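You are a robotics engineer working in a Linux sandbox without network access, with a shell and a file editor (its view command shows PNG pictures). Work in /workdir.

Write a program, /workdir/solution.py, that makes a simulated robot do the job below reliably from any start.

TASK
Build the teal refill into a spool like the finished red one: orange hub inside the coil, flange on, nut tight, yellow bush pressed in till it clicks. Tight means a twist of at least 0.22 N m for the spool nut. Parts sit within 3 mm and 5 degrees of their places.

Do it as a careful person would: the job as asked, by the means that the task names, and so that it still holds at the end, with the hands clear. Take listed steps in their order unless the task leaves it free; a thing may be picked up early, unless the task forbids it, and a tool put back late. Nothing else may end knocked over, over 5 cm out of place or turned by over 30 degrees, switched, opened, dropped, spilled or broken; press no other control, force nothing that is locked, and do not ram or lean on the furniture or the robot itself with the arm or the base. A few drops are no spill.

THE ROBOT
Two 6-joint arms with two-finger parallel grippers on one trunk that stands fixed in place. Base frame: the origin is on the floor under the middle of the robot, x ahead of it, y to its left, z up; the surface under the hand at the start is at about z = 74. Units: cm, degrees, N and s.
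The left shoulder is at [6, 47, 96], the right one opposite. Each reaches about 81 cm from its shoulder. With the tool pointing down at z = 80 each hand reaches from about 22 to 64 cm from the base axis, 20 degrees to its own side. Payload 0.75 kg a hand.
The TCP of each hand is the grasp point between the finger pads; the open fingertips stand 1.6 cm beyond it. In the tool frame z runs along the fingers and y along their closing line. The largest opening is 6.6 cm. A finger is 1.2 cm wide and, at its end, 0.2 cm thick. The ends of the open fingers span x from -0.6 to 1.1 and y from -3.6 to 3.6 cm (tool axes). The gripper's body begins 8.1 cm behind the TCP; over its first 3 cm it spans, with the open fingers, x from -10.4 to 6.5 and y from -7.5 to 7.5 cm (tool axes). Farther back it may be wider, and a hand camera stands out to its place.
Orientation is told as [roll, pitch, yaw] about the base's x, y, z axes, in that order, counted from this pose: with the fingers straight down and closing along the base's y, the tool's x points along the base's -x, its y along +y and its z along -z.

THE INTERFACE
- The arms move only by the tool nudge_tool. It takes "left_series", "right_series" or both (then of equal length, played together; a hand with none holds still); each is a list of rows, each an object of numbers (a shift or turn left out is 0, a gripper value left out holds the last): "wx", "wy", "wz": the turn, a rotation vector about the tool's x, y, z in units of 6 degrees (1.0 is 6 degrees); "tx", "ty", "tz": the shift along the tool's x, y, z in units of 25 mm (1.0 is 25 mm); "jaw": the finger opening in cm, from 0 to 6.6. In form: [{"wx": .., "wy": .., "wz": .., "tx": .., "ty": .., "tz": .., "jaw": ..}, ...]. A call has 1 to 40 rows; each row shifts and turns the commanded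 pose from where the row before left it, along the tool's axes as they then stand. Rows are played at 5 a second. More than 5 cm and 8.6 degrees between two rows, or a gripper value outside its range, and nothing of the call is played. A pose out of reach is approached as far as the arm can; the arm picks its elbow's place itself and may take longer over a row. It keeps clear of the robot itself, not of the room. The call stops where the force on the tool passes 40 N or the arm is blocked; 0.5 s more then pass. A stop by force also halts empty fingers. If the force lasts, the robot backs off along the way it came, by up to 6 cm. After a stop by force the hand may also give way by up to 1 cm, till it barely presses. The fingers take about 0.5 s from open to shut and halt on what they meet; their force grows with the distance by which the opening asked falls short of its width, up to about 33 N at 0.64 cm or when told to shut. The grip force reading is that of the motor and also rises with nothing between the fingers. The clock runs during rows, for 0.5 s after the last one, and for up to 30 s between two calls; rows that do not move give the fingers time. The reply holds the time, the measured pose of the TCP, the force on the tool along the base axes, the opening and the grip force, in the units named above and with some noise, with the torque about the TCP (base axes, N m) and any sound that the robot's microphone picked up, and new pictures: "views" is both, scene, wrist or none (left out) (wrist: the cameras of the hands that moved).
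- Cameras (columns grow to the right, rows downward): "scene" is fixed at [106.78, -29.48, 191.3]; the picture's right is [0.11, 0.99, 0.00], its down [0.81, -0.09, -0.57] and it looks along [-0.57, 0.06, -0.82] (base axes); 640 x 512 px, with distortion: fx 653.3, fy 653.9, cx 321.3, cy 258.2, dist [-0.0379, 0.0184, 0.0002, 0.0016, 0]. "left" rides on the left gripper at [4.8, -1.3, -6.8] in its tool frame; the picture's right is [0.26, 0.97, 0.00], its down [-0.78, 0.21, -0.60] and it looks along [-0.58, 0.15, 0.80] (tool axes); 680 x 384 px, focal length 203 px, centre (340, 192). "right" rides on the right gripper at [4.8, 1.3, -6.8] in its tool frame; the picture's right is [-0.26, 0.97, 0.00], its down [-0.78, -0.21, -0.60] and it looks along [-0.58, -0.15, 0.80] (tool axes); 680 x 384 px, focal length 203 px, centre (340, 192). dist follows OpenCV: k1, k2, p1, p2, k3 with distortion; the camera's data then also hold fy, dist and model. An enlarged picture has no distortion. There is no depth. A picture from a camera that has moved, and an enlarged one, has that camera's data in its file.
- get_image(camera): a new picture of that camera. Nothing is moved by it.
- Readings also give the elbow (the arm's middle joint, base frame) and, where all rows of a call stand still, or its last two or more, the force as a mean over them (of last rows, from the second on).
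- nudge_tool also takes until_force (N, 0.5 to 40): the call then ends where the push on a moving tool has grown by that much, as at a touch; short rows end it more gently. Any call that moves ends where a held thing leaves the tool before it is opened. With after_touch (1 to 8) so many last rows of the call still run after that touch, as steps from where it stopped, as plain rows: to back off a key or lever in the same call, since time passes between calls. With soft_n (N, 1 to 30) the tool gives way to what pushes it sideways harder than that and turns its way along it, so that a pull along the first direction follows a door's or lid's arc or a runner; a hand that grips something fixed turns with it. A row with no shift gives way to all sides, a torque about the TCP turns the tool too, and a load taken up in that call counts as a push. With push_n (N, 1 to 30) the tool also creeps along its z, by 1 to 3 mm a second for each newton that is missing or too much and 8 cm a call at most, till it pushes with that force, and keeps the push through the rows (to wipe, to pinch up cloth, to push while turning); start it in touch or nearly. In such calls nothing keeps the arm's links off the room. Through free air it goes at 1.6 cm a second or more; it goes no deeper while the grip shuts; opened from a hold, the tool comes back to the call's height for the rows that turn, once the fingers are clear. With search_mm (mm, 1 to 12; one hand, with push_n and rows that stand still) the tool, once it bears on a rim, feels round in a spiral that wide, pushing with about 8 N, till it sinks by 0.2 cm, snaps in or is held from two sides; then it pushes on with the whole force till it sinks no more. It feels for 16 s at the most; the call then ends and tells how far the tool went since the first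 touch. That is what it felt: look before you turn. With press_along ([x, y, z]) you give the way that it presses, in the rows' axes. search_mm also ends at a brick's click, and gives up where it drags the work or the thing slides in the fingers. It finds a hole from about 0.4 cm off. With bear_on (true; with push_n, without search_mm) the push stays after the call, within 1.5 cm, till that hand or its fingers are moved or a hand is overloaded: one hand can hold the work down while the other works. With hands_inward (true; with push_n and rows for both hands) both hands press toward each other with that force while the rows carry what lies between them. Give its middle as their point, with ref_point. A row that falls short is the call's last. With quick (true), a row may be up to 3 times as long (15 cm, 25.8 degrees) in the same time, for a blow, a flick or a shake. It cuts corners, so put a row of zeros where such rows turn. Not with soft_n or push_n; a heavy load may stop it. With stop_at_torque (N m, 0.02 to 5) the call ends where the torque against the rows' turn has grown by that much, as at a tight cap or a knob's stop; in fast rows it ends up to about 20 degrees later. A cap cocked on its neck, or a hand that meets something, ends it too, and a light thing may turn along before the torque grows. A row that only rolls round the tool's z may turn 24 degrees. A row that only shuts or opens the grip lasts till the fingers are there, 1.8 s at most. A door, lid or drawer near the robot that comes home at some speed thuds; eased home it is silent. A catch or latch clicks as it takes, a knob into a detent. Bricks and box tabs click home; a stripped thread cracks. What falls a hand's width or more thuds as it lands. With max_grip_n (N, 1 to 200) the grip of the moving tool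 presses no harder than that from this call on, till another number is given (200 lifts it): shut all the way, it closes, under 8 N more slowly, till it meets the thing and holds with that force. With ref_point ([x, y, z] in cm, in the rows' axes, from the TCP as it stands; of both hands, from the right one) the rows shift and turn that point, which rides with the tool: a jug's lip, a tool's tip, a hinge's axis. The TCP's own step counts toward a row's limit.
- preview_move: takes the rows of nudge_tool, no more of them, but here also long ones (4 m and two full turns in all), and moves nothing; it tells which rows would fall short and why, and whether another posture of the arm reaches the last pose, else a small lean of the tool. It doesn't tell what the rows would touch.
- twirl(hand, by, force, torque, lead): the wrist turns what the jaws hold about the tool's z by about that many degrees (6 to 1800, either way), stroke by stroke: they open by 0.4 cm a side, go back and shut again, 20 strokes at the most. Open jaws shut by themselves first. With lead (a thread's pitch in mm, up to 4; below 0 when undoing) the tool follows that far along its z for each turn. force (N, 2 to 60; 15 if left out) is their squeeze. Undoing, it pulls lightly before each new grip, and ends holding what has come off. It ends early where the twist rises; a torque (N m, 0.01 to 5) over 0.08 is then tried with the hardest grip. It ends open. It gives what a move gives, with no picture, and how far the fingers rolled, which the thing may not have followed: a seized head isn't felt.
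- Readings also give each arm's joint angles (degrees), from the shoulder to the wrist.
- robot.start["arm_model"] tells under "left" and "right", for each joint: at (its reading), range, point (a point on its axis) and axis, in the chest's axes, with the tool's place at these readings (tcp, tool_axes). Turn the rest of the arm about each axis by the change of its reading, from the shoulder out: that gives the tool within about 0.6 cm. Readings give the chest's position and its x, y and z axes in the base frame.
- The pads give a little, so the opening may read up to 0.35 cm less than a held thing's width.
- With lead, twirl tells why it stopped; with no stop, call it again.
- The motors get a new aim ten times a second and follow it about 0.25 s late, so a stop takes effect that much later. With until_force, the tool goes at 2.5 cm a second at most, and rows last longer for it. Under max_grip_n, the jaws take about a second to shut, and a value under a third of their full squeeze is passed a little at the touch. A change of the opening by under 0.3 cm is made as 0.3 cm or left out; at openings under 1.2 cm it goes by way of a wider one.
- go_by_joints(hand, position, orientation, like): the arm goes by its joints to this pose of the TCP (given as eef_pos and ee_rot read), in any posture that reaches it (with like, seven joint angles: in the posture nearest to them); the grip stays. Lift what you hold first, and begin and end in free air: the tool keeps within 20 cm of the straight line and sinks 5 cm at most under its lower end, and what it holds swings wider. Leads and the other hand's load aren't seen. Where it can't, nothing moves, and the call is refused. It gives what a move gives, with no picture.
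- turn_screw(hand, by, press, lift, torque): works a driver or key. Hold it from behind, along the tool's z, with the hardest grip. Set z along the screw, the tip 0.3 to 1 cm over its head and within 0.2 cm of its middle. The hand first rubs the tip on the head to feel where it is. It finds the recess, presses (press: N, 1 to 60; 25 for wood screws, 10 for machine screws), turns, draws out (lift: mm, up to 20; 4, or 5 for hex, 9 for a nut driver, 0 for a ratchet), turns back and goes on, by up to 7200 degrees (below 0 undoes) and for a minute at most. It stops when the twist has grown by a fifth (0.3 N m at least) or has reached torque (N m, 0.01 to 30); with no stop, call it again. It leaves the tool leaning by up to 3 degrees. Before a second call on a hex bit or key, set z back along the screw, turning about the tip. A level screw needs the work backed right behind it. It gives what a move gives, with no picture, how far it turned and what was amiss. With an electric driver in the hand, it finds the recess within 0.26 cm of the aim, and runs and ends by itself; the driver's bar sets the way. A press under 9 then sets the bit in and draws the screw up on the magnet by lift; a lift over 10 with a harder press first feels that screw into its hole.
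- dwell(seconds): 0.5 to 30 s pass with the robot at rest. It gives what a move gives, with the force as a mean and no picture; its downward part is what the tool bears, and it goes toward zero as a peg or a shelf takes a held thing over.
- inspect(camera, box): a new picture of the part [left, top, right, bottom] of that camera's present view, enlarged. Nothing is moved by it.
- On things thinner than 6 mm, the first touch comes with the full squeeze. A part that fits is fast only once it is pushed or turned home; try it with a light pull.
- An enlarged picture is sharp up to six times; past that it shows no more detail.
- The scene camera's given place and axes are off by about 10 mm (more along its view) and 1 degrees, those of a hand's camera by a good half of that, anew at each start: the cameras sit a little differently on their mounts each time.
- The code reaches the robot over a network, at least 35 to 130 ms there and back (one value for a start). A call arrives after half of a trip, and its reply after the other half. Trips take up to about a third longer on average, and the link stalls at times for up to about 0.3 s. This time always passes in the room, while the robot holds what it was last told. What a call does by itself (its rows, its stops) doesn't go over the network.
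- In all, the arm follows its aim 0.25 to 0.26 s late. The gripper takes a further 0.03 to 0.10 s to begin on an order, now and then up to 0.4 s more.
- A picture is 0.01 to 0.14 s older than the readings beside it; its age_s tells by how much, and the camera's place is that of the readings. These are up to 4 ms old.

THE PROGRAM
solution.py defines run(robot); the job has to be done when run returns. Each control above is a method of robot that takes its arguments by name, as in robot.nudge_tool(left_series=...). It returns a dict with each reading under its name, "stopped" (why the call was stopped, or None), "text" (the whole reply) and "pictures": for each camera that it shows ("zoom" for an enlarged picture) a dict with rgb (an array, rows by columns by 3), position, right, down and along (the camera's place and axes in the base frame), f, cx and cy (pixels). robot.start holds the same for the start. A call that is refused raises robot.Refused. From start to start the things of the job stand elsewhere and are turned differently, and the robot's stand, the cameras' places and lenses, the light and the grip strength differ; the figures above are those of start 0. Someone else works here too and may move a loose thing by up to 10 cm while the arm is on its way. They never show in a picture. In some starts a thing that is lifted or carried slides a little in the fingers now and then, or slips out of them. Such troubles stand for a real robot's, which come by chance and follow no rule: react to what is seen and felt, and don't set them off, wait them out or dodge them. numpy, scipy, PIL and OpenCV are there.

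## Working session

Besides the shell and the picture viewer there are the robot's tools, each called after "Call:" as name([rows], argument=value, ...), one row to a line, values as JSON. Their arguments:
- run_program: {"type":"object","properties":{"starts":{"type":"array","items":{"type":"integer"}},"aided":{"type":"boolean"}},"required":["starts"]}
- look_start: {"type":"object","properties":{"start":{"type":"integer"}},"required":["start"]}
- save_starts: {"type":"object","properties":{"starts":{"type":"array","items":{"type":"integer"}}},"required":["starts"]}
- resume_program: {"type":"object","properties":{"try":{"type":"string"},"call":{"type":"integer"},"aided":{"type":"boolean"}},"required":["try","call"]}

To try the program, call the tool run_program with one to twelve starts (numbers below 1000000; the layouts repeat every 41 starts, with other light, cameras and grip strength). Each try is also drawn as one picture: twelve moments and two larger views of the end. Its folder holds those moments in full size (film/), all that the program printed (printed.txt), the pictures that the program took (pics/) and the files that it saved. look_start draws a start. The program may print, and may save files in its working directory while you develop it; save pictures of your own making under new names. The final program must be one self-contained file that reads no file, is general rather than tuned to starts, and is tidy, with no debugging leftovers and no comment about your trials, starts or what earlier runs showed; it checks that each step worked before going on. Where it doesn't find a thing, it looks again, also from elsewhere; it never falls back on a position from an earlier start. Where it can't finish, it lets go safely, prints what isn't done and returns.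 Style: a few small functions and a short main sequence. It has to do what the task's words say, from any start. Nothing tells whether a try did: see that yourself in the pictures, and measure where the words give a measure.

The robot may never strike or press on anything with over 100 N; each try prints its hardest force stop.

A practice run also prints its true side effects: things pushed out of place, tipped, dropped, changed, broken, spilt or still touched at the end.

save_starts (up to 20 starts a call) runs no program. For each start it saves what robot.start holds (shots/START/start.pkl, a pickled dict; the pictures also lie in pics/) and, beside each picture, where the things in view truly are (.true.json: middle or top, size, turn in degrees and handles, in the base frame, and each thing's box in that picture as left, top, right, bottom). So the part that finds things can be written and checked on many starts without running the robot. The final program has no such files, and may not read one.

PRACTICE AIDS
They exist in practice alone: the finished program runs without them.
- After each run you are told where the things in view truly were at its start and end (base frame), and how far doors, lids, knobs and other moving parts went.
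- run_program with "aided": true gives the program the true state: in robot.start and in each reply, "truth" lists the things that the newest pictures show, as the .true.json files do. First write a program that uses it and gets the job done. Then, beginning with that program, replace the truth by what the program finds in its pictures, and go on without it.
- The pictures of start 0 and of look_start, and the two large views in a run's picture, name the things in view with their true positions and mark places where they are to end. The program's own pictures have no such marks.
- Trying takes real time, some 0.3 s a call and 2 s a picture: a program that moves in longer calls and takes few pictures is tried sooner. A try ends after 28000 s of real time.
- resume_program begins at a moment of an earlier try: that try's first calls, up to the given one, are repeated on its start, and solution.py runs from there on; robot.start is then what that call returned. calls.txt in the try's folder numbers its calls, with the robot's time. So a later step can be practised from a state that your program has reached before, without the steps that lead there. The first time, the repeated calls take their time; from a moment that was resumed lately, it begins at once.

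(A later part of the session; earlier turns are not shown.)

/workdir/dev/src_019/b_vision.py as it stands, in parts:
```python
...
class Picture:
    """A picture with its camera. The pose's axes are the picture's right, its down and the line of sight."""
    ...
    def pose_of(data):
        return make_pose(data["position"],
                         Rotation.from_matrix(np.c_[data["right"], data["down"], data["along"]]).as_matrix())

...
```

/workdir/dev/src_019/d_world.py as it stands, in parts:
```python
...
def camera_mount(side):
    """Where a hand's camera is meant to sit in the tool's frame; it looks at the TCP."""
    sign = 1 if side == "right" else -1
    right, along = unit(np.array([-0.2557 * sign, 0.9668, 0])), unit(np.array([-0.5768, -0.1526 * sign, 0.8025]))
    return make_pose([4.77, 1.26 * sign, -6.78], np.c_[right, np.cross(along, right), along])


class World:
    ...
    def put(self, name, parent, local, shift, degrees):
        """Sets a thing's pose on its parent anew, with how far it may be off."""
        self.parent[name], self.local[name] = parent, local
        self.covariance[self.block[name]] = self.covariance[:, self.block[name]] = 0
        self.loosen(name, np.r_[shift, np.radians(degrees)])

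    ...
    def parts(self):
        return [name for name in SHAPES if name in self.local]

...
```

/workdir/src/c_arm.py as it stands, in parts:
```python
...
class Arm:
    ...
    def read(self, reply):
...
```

```bash
cd /workdir; cat src/c_arm.py src/d_world.py
```

```text
# ---------------------------------------------------------------- arms

JOINTS = [0, 1, 3, 4, 5, 6]
FRICTION_LAG = np.radians([0.1, 0.85, 0.36, 0.05, 0.12, 0.1])
STEP_SCATTER = np.radians([0.04, 0.04, 0.04, 0.2, 0.2, 0.2])
WRIST_REACH = 58.3


class Arm:
    """One arm. Its poses are the true ones: the readings with the estimated joint offsets.

    A joint moves only once its command leads it by the lag that its friction causes.
    """

    def __init__(self, robot, side):
        self.robot, self.side = robot, side
        model, chest = robot.start["arm_model"][side], np.array(robot.start["chest position"])
        self.at, self.limits = np.radians(model["at"])[JOINTS], np.radians(model["range"])[JOINTS]
        self.points, self.axes = np.array(model["point"])[JOINTS] + chest, unit(np.array(model["axis"])[JOINTS])
        self.home = make_pose(model["tcp"] + chest, Rotation.from_matrix(np.transpose(model["tool_axes"])).as_matrix())
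        self.shoulder = self.points[1]
        self.offsets, self.lead = np.zeros(6), np.zeros(6)
        self.joints, self.travelled, self.heard_click = self.at, 0.0, False
        self.read(robot.start)

    def forward(self, joints):
        """The tool's pose and Jacobian."""
        chain, points, axes = np.eye(4), [], []
        for point, axis, rotation in zip(self.points, self.axes, turn(self.axes * (joints - self.at)[:, None])):
            points.append(apply(chain, point))
            axes.append(chain[:3, :3] @ axis)
            chain = chain @ make_pose(point - rotation @ point, rotation)
        pose = chain @ self.home
        return pose, np.c_[np.cross(axes, pose[:3, 3] - np.array(points)), axes].T

    def inverse(self, goal, joints):
        """The joint angles for a pose, or for the nearest one that the arm reaches."""
        scale = np.repeat([1.0, 20.0], 3)
        for _ in range(40):
            pose, jacobian = self.forward(joints)
            jacobian, miss = scale[:, None] * jacobian, scale * difference(goal, pose)
            if norm(miss) < 1e-3:
                break
            step = np.linalg.solve(jacobian.T @ jacobian + 0.3 * np.eye(6), jacobian.T @ miss)
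            joints = np.clip(joints + step / max(1, np.abs(step).max() / 0.3), *self.limits.T)
        return joints

    def read(self, reply):
        self.reply = reply
        rotation = Rotation.from_euler("xyz", reply[self.side + "_ee_rot"], degrees=True).as_matrix() @ TOOL_DOWN
        before = self.joints
        self.joints = self.inverse(make_pose(reply[self.side + "_eef_pos"], rotation),
                                   np.radians(reply[self.side + "_joint angles"])[JOINTS])
        self.travelled += np.abs(self.joints - before).sum()
        self.gap = reply[self.side + "_finger_gap"]
        self.twist = -rotation[:, 2] @ reply[self.side + "_ft_torque"]

    @property
    def pose(self):
        return self.forward(self.joints + self.offsets)[0]

    @property
    def roll(self):
        return np.degrees(self.joints[5])

    def stretch(self, pose):
        """How far the wrist is from the shoulder at this pose of the tool."""
        return norm(apply(pose, [0, 0, -20]) - self.shoulder)

    def play(self, rows, **options):
        """Plays rows and tells whether they ran to their end."""
        for first in range(0, len(rows), 40):
            self.read(self.robot.nudge_tool(**{self.side + "_series": rows[first:first + 40]}, **options))
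            self.heard_click |= bool(re.search("heard.*(snap|click)", self.reply["text"]))
            if self.reply["stopped"]:
                self.lead = np.zeros(6)
                require(options, f"the {self.side} hand was stopped: {self.reply['stopped']}")
                return False
        return True

    def jaw(self, opening):
        self.play([{"jaw": float(opening)}, {}, {}])

    def roll_to(self, degrees, shift=np.zeros(3), **options):
        """Turns the tool about its own axis till the last joint is at that angle, after a shift."""
        way = degrees - self.roll
        count = int(abs(way) / 23.5) + 1
        first = [row(make_pose(self.pose[:3, :3].T @ shift))] * bool(shift.any())
        self.play(first + [{"wz": float(way / count / 6)}] * count + [{}] * 3, **options)

    def press(self, force, rows=6, **options):
        """Pushes straight down with that force. The push stays in the command."""
        self.play([{}] * rows, push_n=force, press_along=(-self.pose[2, :3]).tolist(), **options)
        self.lead = np.zeros(6)

    def ease_off(self, opening):
        """Takes back a push, which would make the freed hand drop, and opens the fingers."""
        self.press(1)
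        self.play([{"jaw": opening}, {"tz": -0.2}, {}])

    def relax(self):
        """Sets the command where the arm is, so that it no longer leans on what it has touched."""
        self.play([row(inv(self.forward(self.joints + self.lead)[0]) @ self.forward(self.joints)[0]), {}])
        self.lead = np.zeros(6)

    def step(self, change, speed=2.0, free=True, **options):
        """Turns the joints by so much, with the tool on a straight line, making up for their friction.
        Unless the move is through free air, what it falls short by stays in the command."""
        before, way = self.joints, np.sign(change) * (np.abs(change) > 2e-4)
        lead = np.where(way, way * np.maximum(way * self.lead, FRICTION_LAG), self.lead)
        start, taut, end = (self.forward(before + ahead)[0] for ahead in (self.lead, lead, lead + change))
        motion = difference(end, taut)
        count = int(np.ceil(max(norm(motion[:3]) / speed, np.degrees(norm(motion[3:])) / 5.2, 0.1)))
        shares = np.arange(1, count + 1) / count
        if count > 3:
            shares = (1 - np.cos(np.pi * shares)) / 2
        path = [start, taut] + [make_pose(taut[:3, 3] + s * motion[:3], turn(s * motion[3:]) @ taut[:3, :3]) for s in shares]
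        if self.play([row(inv(a) @ b) for a, b in zip(path, path[1:])] + [{}], **options):
            lead = lead + change - (self.joints - before)
            slid = free & (way * (self.joints - before) > np.radians(0.12))
            self.lead = np.where(slid, np.sign(lead) * FRICTION_LAG, lead)

    def move(self, goal, speed=2.0, **options):
        self.step(self.inverse(goal, self.joints + self.offsets) - self.offsets - self.joints, speed, **options)

    def settle(self, goal, point, sideways=0.05, upward=0.15, tilt=1.0):
        """Trims the pose till a point (in the tool's frame) is where the goal has it, moving few joints."""
        weights = 1 / np.r_[sideways, sideways, upward, np.radians([tilt, tilt, 4])]
        for tried in range(8):
            pose, jacobian = self.forward(self.joints + self.offsets)
            jacobian[:3] += np.cross(jacobian[3:].T, pose[:3, :3] @ point).T
            jacobian = weights[:, None] * jacobian
            miss = weights * difference(goal @ make_pose(point), pose @ make_pose(point))
            if norm(miss) < 1.4 + 0.25 * tried:
                break
            self.step(min((self.trim(jacobian, miss, mask) for mask in range(1, 64)), key=lambda t: t[0])[1])

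    def trim(self, jacobian, miss, mask):
        """The cost and the joint changes of a correction by the joints in the bit mask."""
        used = np.array([bool(mask >> k & 1) for k in range(6)])
        change = np.zeros(6)
        change[used] = np.linalg.lstsq(jacobian[:, used], miss, rcond=None)[0]
        doubt = used * (STEP_SCATTER + 0.15 * np.maximum(FRICTION_LAG - np.sign(change) * self.lead, 0))
        return norm(miss - jacobian @ change) ** 2 + norm(jacobian * doubt) ** 2, change


def row(motion):
    """A row of nudge_tool for a motion in the tool's frame."""
    values = np.r_[motion[:3, 3] / 2.5, Rotation.from_matrix(motion[:3, :3]).as_rotvec(degrees=True) / 6]
    return dict(zip(("tx", "ty", "tz", "wx", "wy", "wz"), values.tolist()))


# ---------------------------------------------------------------- where everything is

SIDES = ("left", "right")
HAND_BODY = np.array([[x, y, -8.1] for x in np.linspace(-10.4, 6.5, 9) for y in np.linspace(-7.5, 7.5, 8)]
                     + [[x, y, -6.5] for x in (4, 6.5) for y in (-2, 0, 2)])


def hand_points(gap):
    """Points all over the fingers and the front of the gripper's body, in the tool's frame."""
    return np.vstack([Fingers(gap).corners(sign, length) for sign in (-1, 1) for length in (2, 3.5, 5, 6.5)] + [HAND_BODY])


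def camera_mount(side):
    """Where a hand's camera is meant to sit in the tool's frame; it looks at the TCP."""
    sign = 1 if side == "right" else -1
    right, along = unit(np.array([-0.2557 * sign, 0.9668, 0])), unit(np.array([-0.5768, -0.1526 * sign, 0.8025]))
    return make_pose([4.77, 1.26 * sign, -6.78], np.c_[right, np.cross(along, right), along])


class World:
    """A Kalman filter over the arms' joint offsets, the cameras' mounts and the parts' poses.

    Each thing rides on a parent: a hand, the spool half or (None) the table.
    """

    def __init__(self, robot):
        self.robot = robot
        self.arms = {side: Arm(robot, side) for side in SIDES}
        names = [*SIDES, *(camera + " camera" for camera in (*SIDES, "scene")), *SHAPES]
        self.block = {name: slice(6 * k, 6 * k + 6) for k, name in enumerate(names)}
        self.covariance = np.zeros((6 * len(names),) * 2)
        self.parent, self.local, self.mounted = {}, {}, []
        scene = Picture(robot.start["pictures"]["scene"])
        self.put("scene camera", None, scene.pose, (1, 1, 1.5), (1, 1, 1))
        for side in SIDES:
            self.loosen(side, np.radians([0.6, 1.3, 1.3, 1.5, 2.5, 2.5]))
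            self.put(side + " camera", side, camera_mount(side), (0.5, 0.5, 0.8), (0.6, 0.6, 0.6))

    def loosen(self, name, sigma):
        self.covariance[self.block[name], self.block[name]] += np.diag(np.square(sigma))

    def unsettle(self, name, point, shift, tilt):
        """The thing may have shifted on its parent, and tilted about a point (in its own frame)."""
        lever = np.eye(6)
        lever[:3, 3:] = np.cross(np.eye(3), point)
        self.covariance[self.block[name], self.block[name]] += (
            lever @ np.diag(np.r_[[shift] * 3, np.radians([tilt, tilt, 0])] ** 2) @ lever.T)

    def may_have_slid(self, name, shift):
        self.loosen(name, [shift, shift, 0, 0, 0, 0])

    def put(self, name, parent, local, shift, degrees):
        """Sets a thing's pose on its parent anew, with how far it may be off."""
        self.parent[name], self.local[name] = parent, local
        self.covariance[self.block[name]] = self.covariance[:, self.block[name]] = 0
        self.loosen(name, np.r_[shift, np.radians(degrees)])

    def hand_over(self, name, parent, shift, tilt):
        """From now on the thing rides on another parent."""
        self.put(name, parent, inv(self.pose(parent)) @ self.pose(name), [shift] * 3, (tilt, tilt, 0))

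    def pose(self, name, error=None):
        if name is None:
            return np.eye(4)
        own = np.zeros(6) if error is None else error[self.block[name]]
        if name in SIDES:
            arm = self.arms[name]
            return arm.forward(arm.joints + arm.offsets + own)[0]
        return self.pose(self.parent[name], error) @ self.local[name] @ make_pose(own[:3], turn(own[3:]))

    def parts(self):
        return [name for name in SHAPES if name in self.local]

    def chain(self, name):
        return [] if name is None else [name] + self.chain(self.parent.get(name))

    def sensitivity(self, viewer, name):
        """How the thing's pose, as seen from the viewer, changes with each unknown."""
        here, pose = self.pose(viewer), self.pose(name)
        slopes = np.zeros((6, len(self.covariance)))
        for link in set(self.chain(viewer) + self.chain(name)):
            for k in range(self.block[link].start, self.block[link].stop):
                error = 1e-5 * (np.arange(len(self.covariance)) == k)
                seen = here @ inv(self.pose(viewer, error)) @ self.pose(name, error)
                slopes[:, k] = np.r_[seen[:3, 3] - pose[:3, 3], swing(pose[:3, 2], seen[:3, 2])] / 1e-5
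        return slopes

    def doubt(self, viewer, name):
        """The covariance of the thing's pose as seen from the viewer."""
        for side, arm in self.arms.items():
            self.loosen(side, np.radians([0.04, 0.08, 0.08, 0.15, 0.15, 0.15]) * np.sqrt(arm.travelled))
            arm.travelled = 0.0
        slopes = self.sensitivity(viewer, name)
        return slopes @ self.covariance @ slopes.T

    def update(self, camera, name, fit):
        """Takes in a sighting, unless it is at odds with all that is known."""
        viewer, pose = camera + " camera", self.pose(name)
        sight = fit.pose[:3, 3] - self.pose(viewer)[:3, 3]
        noise = fit.covariance + np.diag(np.r_[[0.015] * 3, np.radians([0.15] * 3)] ** 2)
        noise[:3, :3] += np.outer(sight, sight) * 0.003 ** 2
        miss = np.r_[fit.pose[:3, 3] - pose[:3, 3], swing(pose[:3, 2], fit.pose[:3, 2])]
        spread = self.doubt(viewer, name) + noise
        if miss @ np.linalg.solve(spread, miss) > 60:
            return False
        gain = self.covariance @ self.sensitivity(viewer, name).T @ inv(spread)
        self.covariance -= gain @ spread @ gain.T
        error = gain @ miss
        for side, arm in self.arms.items():
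            arm.offsets = arm.offsets + error[self.block[side]]
        for thing in self.local:
            own = error[self.block[thing]]
            self.local[thing] = self.local[thing] @ make_pose(own[:3], turn(own[3:]))
        if name == "nut":
            lobe = self.pose(name)[:3, :3].T @ fit.pose[:3, 0]
            self.local[name] = self.local[name] @ make_pose(rotation=turn(np.arctan2(lobe[1], lobe[0]) * UP))
        return True

    def picture(self, camera, around=None, margin=0.0):
        """A new picture, enlarged round the given points if there are any; None if they are out of view."""
        if around is None:
            data = self.robot.get_image(camera=camera)["pictures"][camera]
        else:
            box = self.box(camera, around, margin)
            if box is None:
                return None
            data = self.robot.inspect(camera=camera, box=box)["pictures"]["zoom"]
        if camera in SIDES:
            arm = self.arms[camera]
            arm.joints = arm.inverse(Picture.pose_of(data) @ inv(camera_mount(camera)), arm.joints)
        return Picture(data, self.pose(camera + " camera"))

    def box(self, camera, points, margin):
        whole = Picture(self.robot.start["pictures"][camera], self.pose(camera + " camera"))
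        pixels = whole.project(points)
        pixels = pixels[whole.shows(pixels, 0)]
        if len(pixels) < 10:
            return None
        pad = margin * whole.f / norm(points.mean(0) - whole.eye) + 3
        share = np.clip(((np.ptp(pixels, axis=0) + 2 * pad) / whole.size).max(), 1 / 7, 1)
        half = share * whole.size / 2
        middle = np.clip((pixels.min(0) + pixels.max(0)) / 2, half, whole.size - half)
        return np.round(np.r_[middle - half, middle + half]).astype(int).tolist()

    def cover_hands(self, picture, name):
        """Marks the fingers where they hide the part, and the grippers' bodies."""
        for side, arm in self.arms.items():
            if norm(arm.pose[:3, 3] - self.pose(name)[:3, 3]) < 60 and angle(
                    arm.pose[:3, 3] - picture.eye, picture.pose[:3, 2]) < 40:
                for sign in (-1, 1):
                    picture.cover(apply(arm.pose, Fingers(arm.gap).corners(sign, 6.5)))

    def look(self, camera, name, reach=None, bore=0.0):
        """Looks for a part where it is expected and takes in what is seen. Tells whether it was there."""
        shape, pose, eye = SHAPES[name], self.pose(name), self.pose(camera + " camera")[:3, 3]
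        doubt = self.doubt(camera + " camera", name)
        along = unit(pose[:3, 3] - eye) @ doubt[:3, :3] @ unit(pose[:3, 3] - eye)
        depth = 2 * reach if reach else 0.2 + 2.5 * np.sqrt(along)
        reach = reach or 0.25 + 2.5 * np.sqrt(max(np.trace(doubt[:3, :3]) - along, 0))
        picture = self.picture(camera, apply(pose, shape.outline(apply(inv(pose), eye))[0]), reach)
        if picture is None:
            return False
        self.cover_hands(picture, name)
        blockers = [(SHAPES[other], self.pose(other)) for other in self.parts() if other != name]
        tilt = 1 + 2 * np.degrees(np.sqrt(np.trace(doubt[3:, 3:])))
        fit = locate(picture, shape, self.pose(name), reach, depth, tilt, blockers)
        return fit.good and fit.bore >= bore and self.update(camera, name, fit)

    def survey(self, camera):
        picture = self.picture(camera)
        for arm in self.arms.values():
            if arm.side != camera:
                picture.cover(apply(arm.pose, np.vstack([hand_points(arm.gap), HAND_BODY - 14 * UP])))
        return Survey(picture)

    def find(self, name, camera, survey):
        """Tries the places that have the part's colour, till an enlarged picture shows its shape there.
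        A part that sits on the spool half is found together with it."""
        loose = "half" if self.parent.get(name) == "half" else name
        level = TABLE_Z + MARKS[name][0] + (self.local[name][2, 3] if loose != name else 0)
        on_tray = SHAPES[loose].radius < 3
        for place in survey.places(name, level):
            pixel = survey.picture.project(np.r_[place, level])
            place = Picture(self.robot.start["pictures"][camera], self.pose(camera + " camera")).on_level(pixel, level)
            self.put(loose, None, make_pose([*place[:2], TABLE_Z + 0.3 * on_tray]),
                     (8, 8, 0.1 + 0.2 * on_tray), (0.2, 0.2, 0))
            if self.look(camera, name, 1.8, 0.45 * (loose == name)):
                return True
        return False

    def calibrate_camera(self, side):
        """Finds the hand's camera on its mount from how it sees the fingers."""
        arm = self.arms[side]
        fingers = Fingers(arm.gap)
        picture = self.picture(side, apply(arm.pose, fingers.outline(None)[0]), 1.2)
        fit = locate(picture, fingers, arm.pose, 1.6, 2.0, 1.0)
        return fit.share > 0.6 and self.update(side, side, fit)
```

```bash
cd /workdir; cat src/e_survey.py src/f_grip.py
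```

```text
# ---------------------------------------------------------------- finding things by their colours

CELL = 0.25
GRID = np.stack(np.meshgrid(np.arange(14, 92, CELL), np.arange(-86, 50, CELL), indexing="ij"), -1)

# How a part stands out: its height above the table, a measure of its colour, its inner and outer radius.
MARKS = {
    "half": (0.4, lambda r, g, b: np.minimum(r, b), 5.7, 7.0),
    "flange": (0.4, lambda r, g, b: np.minimum(r, b), 5.7, 7.0),
    "coil": (3.6, lambda r, g, b: np.minimum(g, b) - r, 3.0, 6.2),
    "hub": (3.2, lambda r, g, b: np.maximum(np.minimum(r - g, g - b), 0), 0, 2.6),
    "nut": (1.6, lambda r, g, b: -np.maximum(r, b), 1.1, 2.2),
    "bush": (2.3, lambda r, g, b: np.maximum(g - b - np.abs(r - g), 0), 0, 1.25),
}


class Survey:
    """A whole picture seen from above: where the table is bare, and where the finished spool stands."""

    def __init__(self, picture):
        self.picture = picture
        tone, shown = self.from_above(0)
        bright, tint = tone.mean(2), tone - tone.mean(2, keepdims=True)
        grey = shown & (norm(tint, axis=2) < 20) & (bright > 110)
        self.bare = (shown & (norm(tint - np.median(tint[grey], axis=0), axis=2) < 10)
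                     & (bright > 0.65 * np.median(bright[grey])))
        _, labels = cv2.connectedComponents(cv2.erode(self.bare.astype(np.uint8), np.ones((9, 9))))
        hull = cv2.convexHull(np.argwhere(labels == 1 + np.bincount(labels.ravel())[1:].argmax())[:, ::-1])
        self.table = cv2.dilate(cv2.fillConvexPoly(np.zeros(bright.shape, np.uint8), hull, 1), np.ones((9, 9))) > 0
        self.bare &= self.table
        tone = self.from_above(4.4)[0]
        red = np.clip(tone[..., 0] - tone[..., 1] - 2 * np.abs(tone[..., 1] - tone[..., 2]), 0, 40)
        score = np.minimum(ring_mean(red, 3.8, 5.4), ring_mean(tone.min(2) - np.median(bright[grey]), 5.7, 7))
        score *= self.table
        self.finished = GRID.reshape(-1, 2)[score.argmax()] if score.max() > 4 else None

    def from_above(self, height):
        pixels = self.picture.project(np.dstack([GRID, np.full(GRID.shape[:2], TABLE_Z + height)])).astype(np.float32)
        return (cv2.remap(self.picture.tone, pixels[..., 0], pixels[..., 1], cv2.INTER_LINEAR,
                          borderMode=cv2.BORDER_REPLICATE), self.picture.shows(pixels, 0))

    def places(self, name, level, count=5):
        """The likeliest places of a part whose mark is at that level, the best first."""
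        height, (_, colour, inner, outer) = level - TABLE_Z, MARKS[name]
        tone, shown = self.from_above(height)
        shade = colour(*cv2.split(tone))
        around = [ring_mean(shade, outer + 0.4, outer + 1.4, sector) for sector in range(6)]
        score = (ring_mean(shade, inner, outer) - np.sort(around, axis=0)[3:5].mean(0)) * self.table * shown
        if self.finished is not None:
            eye = self.picture.eye
            for top in (2, 4.4, 8):
                seen = eye[:2] + (self.finished - eye[:2]) * (eye[2] - level) / (eye[2] - TABLE_Z - top)
                score[norm(GRID - seen, axis=2) < 6] = 0
        places = []
        for _ in range(count):
            places.append(GRID.reshape(-1, 2)[score.argmax()])
            score[norm(GRID - places[-1], axis=2) < max(outer, 2.5)] = 0
        return places


def ring_mean(image, inner, outer, sector=None):
    """The mean over a ring, or over a sixth of it, round each cell."""
    y, x = np.mgrid[-40:41, -40:41] * CELL
    ring = (np.hypot(x, y) >= inner) & (np.hypot(x, y) <= outer)
    if sector is not None:
        ring &= np.floor(np.arctan2(y, x) / np.pi * 3) % 6 == sector
    return cv2.filter2D(image.astype(np.float32), -1, (ring / ring.sum()).astype(np.float32))


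# ---------------------------------------------------------------- taking, carrying and setting down

# The fingertips' height above the part's underside, the opening to come with, the opening read when holding.
GRIPS = {"half": (6.4, 4.5, 2.0), "coil": (2.75, 4.8, 3.5), "hub": (3.25, 4.6, 3.24), "flange": (0.65, 6.6, 4.9),
         "nut": (0.35, 6.4, 4.45), "bush": (1.05, 4.5, 2.29)}
TIP = np.array([0.33, 0, 1.6])
COIL_WALL, COIL_ROLL = 4.45, 5
CARRY_Z = TABLE_Z + 9.6


def bearing(arm, place):
    return np.degrees(np.arctan2(place[1] - arm.shoulder[1], place[0] - arm.shoulder[0]))


def tool_rotation(yaw, lean=0, roll=0):
    return Rotation.from_euler("xyz", [roll, -lean, yaw], degrees=True).as_matrix() @ TOOL_DOWN


def within_reach(arm, pose):
    while arm.stretch(pose) > WRIST_REACH:
        pose = make_pose(0.2 * unit(arm.shoulder - apply(pose, [0, 0, -20])) * [1, 1, 0.1]) @ pose
    return pose


def lift(arm, height, speed=2.0):
    arm.move(within_reach(arm, raised(arm.pose, height)), speed)


def park(arm):
    """Takes the hand up and back, out of the other hand's way and of the scene camera's view of the table."""
    place = np.array([29, 0.85 * arm.shoulder[1], 97])
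    if arm.pose[2, 3] < 88:
        lift(arm, 90 - arm.pose[2, 3])
    if abs(arm.roll) > 100:
        arm.roll_to(0)
    if norm(arm.pose[:3, 3] - place) > 3:
        arm.move(make_pose(place, tool_rotation(bearing(arm, place))), 3)


def grip_pose(arm, name, place, twist, lean, wall):
    """The tool's pose on a part. The coil is held by its left or right wall, with the inner finger flat on it."""
    rotation = tool_rotation(bearing(arm, place) + twist, lean, wall * COIL_ROLL)
    tip = place + (GRIPS[name][0] + 0.5 * np.sin(np.radians(lean))) * UP - wall * COIL_WALL * unit(rotation[:, 1] * [1, 1, 0])
    return make_pose(tip - rotation @ TIP, rotation)


def clearance(world, name, points):
    """How far the points stay from the other parts."""
    least = 9.0
    for other in world.parts():
        local = apply(inv(world.pose(other)), points)
        for _, radius, _, top in SHAPES[other].tubes if other != name else ():
            least = min(least, np.maximum(norm(local[:, :2], axis=1) - radius, local[:, 2] - top).min())
    return least


def plan_grip(world, arm, name, goal, hover, most_lean):
    """The most upright grip that reaches the part, its goal and the hover above that, and keeps the hand clear."""
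    pose, options = world.pose(name), []
    twists = np.arange(-90, 91, 15.0)
    if name == "nut":
        lobe = np.degrees(np.arctan2(pose[1, 0], pose[0, 0])) - bearing(arm, pose[:3, 3])
        twists = lobe % 45 + np.arange(-90, 90, 45)
    for grip in itertools.product(twists, range(0, most_lean + 1, 4), (-1, 1) if name == "coil" else (0,)):
        start, end = (grip_pose(arm, name, place, *grip) for place in (pose[:3, 3], goal))
        stretch = max(map(arm.stretch, (start, raised(start, 3), end, raised(end, hover))))
        if stretch < WRIST_REACH:
            room = min(clearance(world, name, apply(start, hand_points(GRIPS[name][1]))),
                       clearance(world, name, apply(end, HAND_BODY)))
            options.append((grip[1] + 0.15 * abs(grip[0]) + 5 * max(stretch - 56, 0) + 25 * max(1.2 - room, 0), grip))
    return min(options)[1] if options else None


def pick(world, arm, name, grip):
    """Comes down on a part in steps, looking at it from each, shuts the fingers on it and lifts it."""
    def goal(height):
        return within_reach(arm, raised(grip_pose(arm, name, world.pose(name)[:3, 3], *grip), height))

    arm.jaw(GRIPS[name][1])
    for height in max(CARRY_Z + 2 - world.pose(name)[2, 3] - GRIPS[name][0], 5), 3:
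        arm.move(goal(height), 2.5)
        require(world.look(arm.side, name), f"the {name} is not where it was")
    arm.settle(goal(3), TIP, 0.12, 0.3, 1.5)
    arm.move(goal(0), 1)
    require(world.look(arm.side, name), f"the {name} is not between the fingers")
    arm.settle(goal(0), TIP, 0.08, 0.1, 1.5)
    arm.jaw(0)
    require(abs(arm.gap - GRIPS[name][2]) < 0.6, f"the fingers did not shut on the {name}")
    world.hand_over(name, arm.side, 0.2, 3)
    lift(arm, 3, 1.2)
    world.loosen(arm.side, np.radians([0.05, 0.2, 0.2, 0.4, 0.4, 0.1]))
    check_hold(world, arm, name)
    lift(arm, max(CARRY_Z - world.pose(name)[2, 3], 0.5))
    check_hold(world, arm, name)


def check_hold(world, arm, name):
    """Sees how the part lies in the fingers now."""
    require(arm.gap > GRIPS[name][2] / 2, f"the {name} slipped out of the fingers")
    for shift, tilt in (0.12, 2.5), (0.6, 8):
        world.unsettle(name, apply(inv(world.local[name]), TIP), shift, tilt)
        if world.look(arm.side, name):
            return
    raise Trouble(f"the {name} is not seen in the fingers")


def holding_at(world, arm, name, place):
    """The tool's pose that holds the part upright at a place, turned along with the arm."""
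    part = world.pose(name)
    rotation = turn(np.radians(bearing(arm, place) - bearing(arm, part[:3, 3])) * UP)
    rotation = turn(swing(rotation @ part[:3, 2], UP)) @ rotation @ arm.pose[:3, :3]
    return within_reach(arm, make_pose(place - rotation @ world.local[name][:3, 3], rotation))


def bring(world, arm, name, place, speed=2.0):
    arm.move(holding_at(world, arm, name, place), speed)
    check_hold(world, arm, name)


def release(world, arm, name, parent):
    """Opens the fingers a little and takes them up along the part."""
    world.hand_over(name, parent, 0.25, 2.5)
    arm.jaw(min(arm.gap + (0.6 if name == "coil" else 1.4), 6.6))
    lift(arm, 2.5, 1)
    lift(arm, max(CARRY_Z + 3 - arm.pose[2, 3], 1))


def free_spot(world, name, arm=None):
    """A bare place on the table: the nearest one that the arm reaches well, or else one that both arms reach."""
    survey = world.survey("scene")
    reach = {side: norm(GRID - world.arms[side].shoulder[:2], axis=2) for side in SIDES}
    away = norm(GRID - world.pose(name)[:2, 3], axis=2)
    bare = survey.bare | (away < SHAPES[name].radius + 1.5) & survey.table & (name == "half")
    room = cv2.distanceTransform(bare.astype(np.uint8), cv2.DIST_L2, 5) * CELL
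    for other in world.parts():
        if name not in world.chain(other):
            keep_off = SHAPES[other].radius + 1.5 * (other == "half")
            room = np.minimum(room, norm(GRID - world.pose(other)[:2, 3], axis=2) - keep_off)
    if arm:
        cost = away + 9 * np.maximum(np.abs(reach[arm.side] - 43) - 10, 0)
    else:
        cost = np.maximum(reach["left"], reach["right"] + 3) + 0.2 * reach["left"]
    cost[room < SHAPES[name].radius + (0.7 if name in ("half", "coil") else 2.5)] = np.inf
    require(np.isfinite(cost.min()), f"there is no room to set the {name} down")
    return np.r_[GRID.reshape(-1, 2)[cost.argmin()], TABLE_Z]


def sink(world, arm, name, place):
    """Lowers the part to a place in small steps, so that it presses but lightly on what may hold it up."""
    held_up = 0
    while held_up < 0.35 and world.pose(name)[2, 3] > place[2] + 0.12:
        aim = holding_at(world, arm, name, np.r_[place[:2], max(world.pose(name)[2, 3] - 0.4, place[2])])
        arm.move(aim, free=False)
        held_up = max(held_up + arm.pose[2, 3] - aim[2, 3] - 0.08, 0)


def set_down(world, arm, name, spot):
    sink(world, arm, name, spot - 1.2 * UP)
    arm.relax()
    release(world, arm, name, None)


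def move_to_spot(world, arm, name, spot):
    grip = plan_grip(world, arm, name, spot, 3, 44)
    require(grip, f"the {name} is out of reach")
    pick(world, arm, name, grip)
    bring(world, arm, name, np.r_[spot[:2], CARRY_Z])
    bring(world, arm, name, spot + 1.6 * UP)
    set_down(world, arm, name, spot)
    require(world.look(arm.side, name), f"the {name} did not stay where it was set down")
    park(arm)


def clear_hands(world):
    """Puts down on the table what the hands still hold, opens them and takes them away."""
    for arm in world.arms.values():
        for name in world.parts():
            if world.parent[name] == arm.side and arm.gap > GRIPS[name][2] / 2:
                lift(arm, max(CARRY_Z - world.pose(name)[2, 3], 0.5), 1)
                spot = free_spot(world, name, arm)
                for height in CARRY_Z, TABLE_Z + 1.6:
                    arm.move(holding_at(world, arm, name, np.r_[spot[:2], height]))
                set_down(world, arm, name, spot)
            elif world.parent[name] == arm.side:
                world.hand_over(name, None, 1, 1)
        arm.jaw(min(arm.gap + 1.4, 6.6))
        park(arm)
```

```bash
cd /workdir; cat src/g_job.py; cat dev/debug.py; cat dev/build.sh dev/lg.sh
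```

```text
# ---------------------------------------------------------------- the job

# Heights of a part's underside on the spool: just before it meets a close fit, where it is let go, where it belongs.
STACK = {"coil": (1.7, 0.45, 0.4), "hub": (7.9, 1.05, 1.0), "flange": (6.0, 4.05, 4.0),
         "nut": (7.9, 6.4, 5.75), "bush": (7.9, 6.75, 6.6)}
PITCH = 0.2
TIGHT = 0.45  # N m at the wrist's motor: the nut's 0.22, the joint's own friction and a margin


def over_spool(world, height):
    return world.pose("half")[:3, 3] + height * UP


def on_spool(world, name):
    """How far a part is off the spool's axis, how high it is and how much it tilts."""
    pose = inv(world.pose("half")) @ world.pose(name)
    return norm(pose[:2, 3]), pose[2, 3], angle(pose[:3, 2], UP)


def widest_on_spool(world):
    return next((name for name in ("flange", "coil") if name in world.mounted), "half")


def see_spool(world, camera):
    return any([world.look(camera, name) for name in dict.fromkeys([widest_on_spool(world), "half"])])


def spool_was_touched(world):
    """The spool may have slid on the table, and the loose parts on it within their play."""
    world.may_have_slid("half", 0.3)
    if world.mounted:
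        world.may_have_slid(widest_on_spool(world), 0.1)


def search(world, name):
    """Looks for a part all over the table: with the scene camera, then from above with each hand's camera."""
    if world.find(name, "scene", world.survey("scene")):
        return
    for side, y in ("right", -50), ("right", -20), ("left", 15):
        arm, place = world.arms[side], np.array([36, y, 100])
        arm.move(within_reach(arm, make_pose(place, tool_rotation(bearing(arm, place) / 2))), 3)
        found = world.find(name, side, world.survey(side))
        park(arm)
        if found:
            return
    raise Trouble(f"the {name} cannot be found")


def get_ready(world):
    for side, arm in world.arms.items():
        arm.jaw(6.6)
        park(arm)
        world.calibrate_camera(side)
    survey = world.survey("scene")
    for name in SHAPES:
        if not world.find(name, "scene", survey):
            search(world, name)


def fetch(world, arm, name):
    """Takes a part with the right hand; one that lies too far away is first handed on by the left."""
    def plan(most_lean):
        return plan_grip(world, arm, name, over_spool(world, STACK[name][1]), 9.6 - STACK[name][1], most_lean)

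    if not plan(24):
        park(arm)
        spot = free_spot(world, name)
        if plan_grip(world, world.arms["left"], name, spot, 3, 44):
            move_to_spot(world, world.arms["left"], name, spot)
    require(plan(44), f"the {name} is out of reach")
    pick(world, arm, name, plan(44))


def carry_to_spool(world, arm, name):
    """Stops beside the spindle, where the hand's camera sees it past the part, then goes over it."""
    side = 1 if world.local[name][1, 3] > 1 else -1
    for side in side, side, -side:
        above = over_spool(world, 9.6)
        aside = holding_at(world, arm, name, above)[:3, :2] @ [2, side * (SHAPES[name].radius + 2.7)]
        bring(world, arm, name, above + aside * [1, 1, 0])
        if see_spool(world, arm.side):
            return bring(world, arm, name, over_spool(world, 9.6), 1.5)
        park(arm)
        search(world, widest_on_spool(world))
    raise Trouble("the spool is not seen")


def got_down(world, arm, name):
    """Looks at the part and the spool after they have met. Tells whether the part is where it can be let go."""
    world.may_have_slid("half", 0.3)
    check_hold(world, arm, name)
    return on_spool(world, name)[1] < STACK[name][1] + 0.35


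def lower(world, arm, name):
    """Lines the part up just above its fit and lowers it. A flat part that catches is moved round in a spiral;
    the coil and the hub would tip in the fingers. Tells whether it went on."""
    gate, rest, _ = STACK[name]
    bring(world, arm, name, over_spool(world, gate + 0.7), 1)
    see_spool(world, arm.side)
    sink(world, arm, name, over_spool(world, gate))
    arm.settle(holding_at(world, arm, name, over_spool(world, gate)), world.local[name][:3, 3], upward=0.2)
    sink(world, arm, name, over_spool(world, rest))
    arm.relax()
    if got_down(world, arm, name):
        return True
    if name not in ("coil", "hub"):
        arm.press(5, search_mm=4)
        arm.press(1)
    return got_down(world, arm, name)


def sits_on_spool(world, name, height):
    off, z, tilt = on_spool(world, name)
    return off < 0.35 and z < height + 0.22 and tilt < 3.5


def confirm(world, arm, name, height):
    """Checks that a part that was let go sits on the spool's axis, no higher than that."""
    spool_was_touched(world)
    see_spool(world, arm.side)
    require(world.look(arm.side, name), f"the {name} is not seen on the spool")
    require(sits_on_spool(world, name, height), f"the {name} does not sit right")
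    spin = np.arctan2(world.local[name][1, 0], world.local[name][0, 0])
    play = 0.12 if name in ("coil", "flange") else 0.04
    world.put(name, "half", make_pose(min(on_spool(world, name)[1], height) * UP, turn(spin * UP)),
              (play, play, 0.06), (0.3, 0.3, 0))


def draw_half_near(world, name):
    """Brings the spool half to where the right hand can stand upright over it."""
    arm = world.arms["right"]
    if norm((world.pose(name)[:3, 3] - arm.shoulder)[:2]) > 54.5:
        move_to_spot(world, arm, name, free_spot(world, name, arm))


def put_on(world, name):
    arm = world.arms["right"]
    if not sits_on_spool(world, name, STACK[name][1]):
        fetch(world, arm, name)
        arm.heard_click = False
        for tried in itertools.count(1):
            carry_to_spool(world, arm, name)
            if lower(world, arm, name):
                break
            lift(arm, 9.6 - on_spool(world, name)[1], 1)
            world.may_have_slid("half", 0.4)
            require(tried < 5, f"the {name} does not go on")
        release(world, arm, name, "half")
    confirm(world, arm, name, STACK[name][1])
    world.mounted.append(name)


def upright_over_spool(world, height, yaw, point=TIP * UP):
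    """The upright tool's pose with a point of it on the spool's axis at that height."""
    return make_pose(over_spool(world, height) - tool_rotation(yaw) @ point, tool_rotation(yaw))


def hover_over_spool(world, arm):
    """Brings the empty hand over the spindle and looks at the spool from there."""
    for height in 13, 10.3:
        yaw = bearing(arm, over_spool(world, 0))
        arm.move(within_reach(arm, upright_over_spool(world, height, yaw)))
        require(see_spool(world, arm.side), "the spool is not where it was")


def regrip_nut(world, arm):
    """Rolls the open hand back as far as it goes and shuts it on two opposite lobes of the nut."""
    def goal():
        yaw, lobe = (np.degrees(np.arctan2(pose[1, 0], pose[0, 0])) for pose in (arm.pose, world.pose("nut")))
        return upright_over_spool(world, on_spool(world, "nut")[1] + 0.7, yaw + 180 + (lobe - yaw + 22.5) % 45 - 22.5)

    arm.roll_to(-148)
    spool_was_touched(world)
    require(see_spool(world, arm.side) and world.look(arm.side, "nut"), "the nut is not seen on the spindle")
    arm.move(goal(), 1)
    arm.settle(goal(), TIP * UP, 0.07, 0.12, 1.0)
    arm.jaw(0)
    require(abs(arm.gap - GRIPS["nut"][2]) < 0.3, "the fingers did not shut on the nut")


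def run_nut_down(world, arm, home):
    """One long stroke. Pressing makes the spool wander with the hand, so it is first steered back home.
    Tells whether the nut has met the flange."""
    before, start = arm.pose[:3, 3], arm.roll
    arm.roll_to(165, (home - over_spool(world, 0)) * [1, 1, 0], push_n=12)
    world.local["half"][:2, 3] += (arm.pose[:3, 3] - before)[:2]
    world.local["nut"][2, 3] = max(world.local["nut"][2, 3] - PITCH * (arm.roll - start) / 360, STACK["nut"][2])
    world.loosen("nut", [0, 0, 0.08, 0, 0, 0])
    return arm.twist > 0.22


def twist_home(arm):
    """Turns in small steps, pressing the spool on the table so that it takes the twist. Tells whether it got tight."""
    twists = []
    while len(twists) < 10 and sum(twist - TIGHT for twist in twists if twist > TIGHT) < 0.1:
        arm.roll_to(arm.roll + 4, push_n=22)
        twists.append(arm.twist)
    return max(twists) > TIGHT


def tighten(world, name):
    arm = world.arms["right"]
    arm.jaw(6.4)
    hover_over_spool(world, arm)
    home, met = over_spool(world, 0), False
    for _ in range(8):
        regrip_nut(world, arm)
        tight = (met or on_spool(world, name)[1] < STACK[name][2] + 0.03) and twist_home(arm)
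        met = tight or run_nut_down(world, arm, home)
        arm.ease_off(6.4)
        if tight:
            lift(arm, 3)
            arm.roll_to(0)
            world.may_have_slid("half", 0.5)
            return confirm(world, arm, name, STACK[name][2])
    raise Trouble("the nut does not get tight")


def press_in(world, name):
    """Presses on the bush's head with the fingertips, harder each time, till it clicks."""
    arm = world.arms["right"]
    arm.jaw(4.5)
    hover_over_spool(world, arm)
    goal = upright_over_spool(world, 9.0, bearing(arm, over_spool(world, 0)), TIP)
    arm.jaw(1.3)
    arm.move(goal, 1)
    arm.settle(goal, TIP, 0.08, 0.15, 1.5)
    for push in 12, 20, 25, 28:
        arm.play([{}] * 8, push_n=push)
        if arm.heard_click:
            break
    arm.ease_off(1.3)
    lift(arm, 2)
    arm.jaw(4.5)
    world.may_have_slid("half", 0.6)
    require(arm.heard_click, "the bush did not click")
    confirm(world, arm, name, STACK[name][2])


def take_stock(world, name):
    """After a mishap: frees the hands and finds the spool and the part anew, the part first on the spool."""
    arm = world.arms["right"]
    clear_hands(world)
    if name in STACK and name not in world.mounted and on_spool(world, name)[0] < 4:
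        world.put(name, "half", make_pose((STACK[name][1] + 0.3) * UP), (0.3, 0.3, 0.6), (4, 4, 0))
        arm.jaw(6.6)
        arm.move(within_reach(arm, upright_over_spool(world, 11, bearing(arm, over_spool(world, 0)))))
        if see_spool(world, arm.side) and world.look(arm.side, name, bore=0.3):
            return
        park(arm)
    if name in STACK and name not in world.mounted:
        world.hand_over(name, None, 1, 1)
        search(world, name)
    search(world, widest_on_spool(world))


def attempt(world, step, name, tries=4):
    for left in reversed(range(tries)):
        try:
            if left < tries - 1:
                take_stock(world, name)
            return step(world, name)
        except (Trouble, world.robot.Refused):
            if not left:
                raise


STEPS = [(draw_half_near, "half", "spool half within reach"), (put_on, "coil", "coil on the spool half"),
         (put_on, "hub", "hub inside the coil"), (put_on, "flange", "flange on"), (put_on, "nut", "nut on the spindle"),
         (tighten, "nut", "nut tight"), (put_on, "bush", "bush in the spindle"), (press_in, "bush", "bush clicked home")]


def run(robot):
    world, to_do = World(robot), list(STEPS)
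    try:
        get_ready(world)
        while to_do:
            attempt(world, *to_do[0][:2])
            to_do.pop(0)
    except (Trouble, robot.Refused) as trouble:
        print(f"Stopped: {trouble}. Not done: {', '.join(what for _, _, what in to_do)}.")
    try:
        clear_hands(world)
    except (Trouble, robot.Refused) as trouble:
        print(f"The hands are not clear: {trouble}.")

# ---- development hooks
np.set_printoptions(suppress=True, precision=2, linewidth=200)
import pickle
LOG = []; NPIC = [0]; NCALL = [0]; W = [None]
def note(*a):
    open("log.txt", "a").write("[%d] " % NCALL[0] + " ".join(str(x) for x in a) + "\n")
class Spy:
    def __init__(s, r): s.r = r; s.start = r.start; s.Refused = r.Refused; s.truth = {}; s.take(r.start)
    def take(s, o):
        for t in o.get("truth") or []: s.truth[t["name"].split()[-1]] = t
    def __getattr__(s, n):
        f = getattr(s.r, n)
        def g(**k):
            o = f(**k); NCALL[0] += n != "preview_move"; s.take(o)
            if n not in ("inspect", "get_image", "preview_move"):
                side = k.get("hand") or ("left" if "left_series" in k else "right")
                extra = [l for l in o["text"].split("\n") if not l.startswith(("clock", "left_", "right_", "chest", "left joints", "right joints", "stopped"))]
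                extra = [e for e in extra if e.strip() and not e.startswith("stops so")]
                opts = {a: b for a, b in k.items() if "series" not in a and a != "press_along"}
                open("calls.log", "a").write("[%d] t%.1f %s %s n%d %s p%s r%s F%s T%s gap %s gf %s\n" % (NCALL[0], o["clock"], n[:5], side[0], len(k.get(side + "_series", [])), opts or "", o[side+"_eef_pos"], o[side+"_ee_rot"], o[side+"_ft_force"], o[side+"_ft_torque"], o[side+"_finger_gap"], o[side+"_finger_force"]))
                pickle.dump((NCALL[0], n, side, k, {a: b for a, b in o.items() if a not in ("pictures", "truth")}), open("moves.pkl", "ab"))
                if extra or o["stopped"]: note("  !!", n, opts, (o["stopped"] or "")[:110], [e[:150] for e in extra])
            return o
        return g
def tl(P): return np.degrees(swing(UP, P[:3, 2]))[:2]
def tru(name):
    t = W[0].robot.truth.get(name)
    return "" if not t else "TRUE %s foot %s tilt %s yaw %s" % (t["centre"], t["foot_top_z"][0], t["tilt"], t["yaw"])
_locate = locate
def locate(picture, shape, pose, reach, depth, tilt, blockers=()):
    fit = _locate(picture, shape, pose, reach, depth, tilt, blockers)
    name = ([k for k, v in SHAPES.items() if v is shape] or ["other"])[0]
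    im = picture.rgb[:, :, ::-1].copy(); im[picture.covered > 0] = im[picture.covered > 0] // 2 + np.uint8([40, 0, 0])
    for P, col in ((pose, (0, 0, 255)), (fit.pose, (0, 255, 0))):
        for u, v in visible_outline(picture, shape, P, blockers)[1]: cv2.circle(im, (int(u*16), int(v*16)), 14, col, -1, cv2.LINE_AA, 4)
    cv2.putText(im, "%s %.2f %d b%.2f" % (name, fit.share, fit.count, fit.bore), (5, 45), 0, 0.9, (255, 0, 255), 2)
    NPIC[0] += 1; cv2.imwrite("fit%03d.jpg" % NPIC[0], im)
    note("   fit%03d %s %s sh%.2f n%d b%.2f reach%.1f d%s tilt%s" % (NPIC[0], "scene" if picture.size[1] > 400 else "wrist", name, fit.share, fit.count, fit.bore, reach, fit.pose[:3, 3] - pose[:3, 3], tl(fit.pose)))
    return fit
_update = World.update
def update(self, camera, name, fit):
    W[0] = self; ok = _update(self, camera, name, fit)
    if not ok: note("      REJECTED", camera, name)
    elif name in SHAPES and TRUTH_LOG: note("      ->", name, apply(self.pose(name), [0, 0, SHAPES[name].height / 2]), tl(self.pose(name)), tru(name))
    return ok
World.update = update
TRUTH_LOG = False
_settle = Arm.settle
def settle(self, goal, point, *a, **k):
    n = NCALL[0]; e0 = difference(goal @ make_pose(point), self.pose @ make_pose(point)); _settle(self, goal, point, *a, **k)
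    e = difference(goal @ make_pose(point), self.pose @ make_pose(point))
    note("   settle %d: %s -> %s %s" % (NCALL[0] - n, e0[:3], e[:3], np.degrees(e[3:]).round(1)))
Arm.settle = settle

def trel(name):
    T = W[0].robot.truth
    if name not in T or "half" not in T: return ""
    d = np.array(T[name]["centre"]) - T["half"]["centre"] + [0, 0, 3.8 - SHAPES[name].height / 2]
    return "%s tilt %s yaw %s; half %s yaw %s" % (d, T[name]["tilt"], T[name]["yaw"], T["half"]["centre"][:2], T["half"]["yaw"])
def rel(w, name, tag=""):
    P = inv(w.pose("half")) @ w.pose(name); note("  REL", tag, name, P[:3, 3], tl(P), "| T", trel(name))
def traced(fn, show):
    def g(*a, **k):
        note(fn.__name__.upper(), *[x if not isinstance(x, Arm) else x.side for x in a if not isinstance(x, World)])
        try: return fn(*a, **k)
        except Trouble as t: note("TROUBLE in", fn.__name__, t); raise
        finally:
            if show and "half" in W[0].local: rel(W[0], show if show != 1 else [x for x in a if isinstance(x, str)][0], fn.__name__)
    return g
for _n, _s in dict(pick=0, move_to_spot=0, search=0, carry_to_spool=1, lower=1, regrip_nut="nut", take_stock=0, put_on=0, tighten=0, press_in=0, draw_half_near=0, set_down=0, got_down=1).items(): globals()[_n] = traced(globals()[_n], _s)
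STEPS = [(globals()[f.__name__], a, b) for f, a, b in STEPS]
_roll_to = Arm.roll_to
def roll_to(self, *a, **k):
    r = _roll_to(self, *a, **k)
    if k: note("   roll", k, "q6 %.1f twist %.2f z %.2f" % (self.roll, self.twist, self.pose[2, 3]), self.reply["right_ft_force"])
    return r
Arm.roll_to = roll_to
_confirm = confirm
def confirm(world, arm, name, height):
    _put = world.put
    def put(*a): rel(world, name, "confirm"); _put(*a)
    world.put = put
    try: _confirm(world, arm, name, height)
    except Trouble as t: rel(world, name, "confirm FAILED " + str(t)); raise
    finally: del world.put
_init = World.__init__
def init(self, robot): W[0] = self; _init(self, Spy(robot))
World.__init__ = init
#!/bin/bash
# build.sh "letters" extra files... -> solution.py
cd /workdir; L=$1; shift
cat src/[$L]_*.py "$@" > solution.py && python3 -m py_compile solution.py
#!/bin/bash
# lg.sh run_dir : troubles and key lines
for d in "$@"; do echo "== $d"; grep -E "TROUBLE|!!|FAILED|REJECTED|TAKE_STOCK|SEARCH" $d/log.txt | awk '{k=$1; if ($2=="TROUBLE" && k==p) next; p=($2=="TROUBLE")?k:""; print}' | cut -c1-170 | head -${N:-14}; echo "  twists: $(grep -o "twist [-0-9.]*\|REGRIP" $d/log.txt | sed 's/twist //; s/REGRIP/|/' | tr '\n' ' ')"; done
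```

```bash
cd /workdir; cat dev/ed.py; cp -r src dev/src_022; cat > /tmp/e1.py <<'EOF'
import sys; sys.path.insert(0, "dev")
from ed import *
import re
def rep(path, old, new):
    s = open(path).read(); assert s.count(old) == 1, (path, old[:60], s.count(old)); open(path, "w").write(s.replace(old, new))
def cut(path, a, b, new):
    s = open(path).read(); i = s.index(a); j = s.index(b, i); open(path, "w").write(s[:i] + new + s[j:])
d = "src/d_world.py"
cut(d, "def camera_mount", "class World", "")
cut(d, "        scene = Picture(robot.start", "    def unsettle", '''        self.mount = {side: inv(arm.pose) @ Picture.pose_of(robot.start["pictures"][side]) for side, arm in self.arms.items()}

    def forget(self):
        """Drops the calibration and the places of the loose parts."""
        self.local = {name: pose for name, pose in self.local.items() if name in self.mounted}
        self.put("scene camera", None, Picture.pose_of(self.robot.start["pictures"]["scene"]), (1, 1, 1.5), (1, 1, 1))
        for side, arm in self.arms.items():
            arm.offsets, arm.travelled = np.zeros(6), 0.0
            self.set_doubt(side, np.radians([0.6, 1.3, 1.3, 1.5, 2.5, 2.5]))
            self.put(side + " camera", side, self.mount[side], (0.5, 0.5, 0.8), (0.6, 0.6, 0.6))

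    def set_doubt(self, name, sigma):
        self.covariance[self.block[name]] = self.covariance[:, self.block[name]] = 0
        self.loosen(name, sigma)

    def loosen(self, name, sigma):
        self.covariance[self.block[name], self.block[name]] += np.diag(np.square(sigma))

''')
rep(d, '''        self.covariance[self.block[name]] = self.covariance[:, self.block[name]] = 0
        self.loosen(name, np.r_[shift, np.radians(degrees)])''', '''        self.set_doubt(name, np.r_[shift, np.radians(degrees)])''')
rep(d, "inv(camera_mount(camera))", "inv(self.mount[camera])")
EOF
python3 /tmp/e1.py; sed -n 1,50p src/d_world.py
```

```text
def sub(path, a, b):
    s = open(path).read(); assert s.count(a) == 1, (path, a, s.count(a)); open(path, 'w').write(s.replace(a, b))
def between(path, a, b, new):
    s = open(path).read(); i = s.index(a); j = s.index(b, i + 1) if b else len(s); open(path, 'w').write(s[:i] + new + s[j:])

# ---------------------------------------------------------------- where everything is

SIDES = ("left", "right")
HAND_BODY = np.array([[x, y, -8.1] for x in np.linspace(-10.4, 6.5, 9) for y in np.linspace(-7.5, 7.5, 8)]
                     + [[x, y, -6.5] for x in (4, 6.5) for y in (-2, 0, 2)])


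def hand_points(gap):
    """Points all over the fingers and the front of the gripper's body, in the tool's frame."""
    return np.vstack([Fingers(gap).corners(sign, length) for sign in (-1, 1) for length in (2, 3.5, 5, 6.5)] + [HAND_BODY])


class World:
    """A Kalman filter over the arms' joint offsets, the cameras' mounts and the parts' poses.

    Each thing rides on a parent: a hand, the spool half or (None) the table.
    """

    def __init__(self, robot):
        self.robot = robot
        self.arms = {side: Arm(robot, side) for side in SIDES}
        names = [*SIDES, *(camera + " camera" for camera in (*SIDES, "scene")), *SHAPES]
        self.block = {name: slice(6 * k, 6 * k + 6) for k, name in enumerate(names)}
        self.covariance = np.zeros((6 * len(names),) * 2)
        self.parent, self.local, self.mounted = {}, {}, []
        self.mount = {side: inv(arm.pose) @ Picture.pose_of(robot.start["pictures"][side]) for side, arm in self.arms.items()}

    def forget(self):
        """Drops the calibration and the places of the loose parts."""
        self.local = {name: pose for name, pose in self.local.items() if name in self.mounted}
        self.put("scene camera", None, Picture.pose_of(self.robot.start["pictures"]["scene"]), (1, 1, 1.5), (1, 1, 1))
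        for side, arm in self.arms.items():
            arm.offsets, arm.travelled = np.zeros(6), 0.0
            self.set_doubt(side, np.radians([0.6, 1.3, 1.3, 1.5, 2.5, 2.5]))
            self.put(side + " camera", side, self.mount[side], (0.5, 0.5, 0.8), (0.6, 0.6, 0.6))

    def set_doubt(self, name, sigma):
        self.covariance[self.block[name]] = self.covariance[:, self.block[name]] = 0
        self.loosen(name, sigma)

    def loosen(self, name, sigma):
        self.covariance[self.block[name], self.block[name]] += np.diag(np.square(sigma))

    def unsettle(self, name, point, shift, tilt):
        """The thing may have shifted on its parent, and tilted about a point (in its own frame)."""
        lever = np.eye(6)
        lever[:3, 3:] = np.cross(np.eye(3), point)
        self.covariance[self.block[name], self.block[name]] += (
            lever @ np.diag(np.r_[[shift] * 3, np.radians([tilt, tilt, 0])] ** 2) @ lever.T)
```

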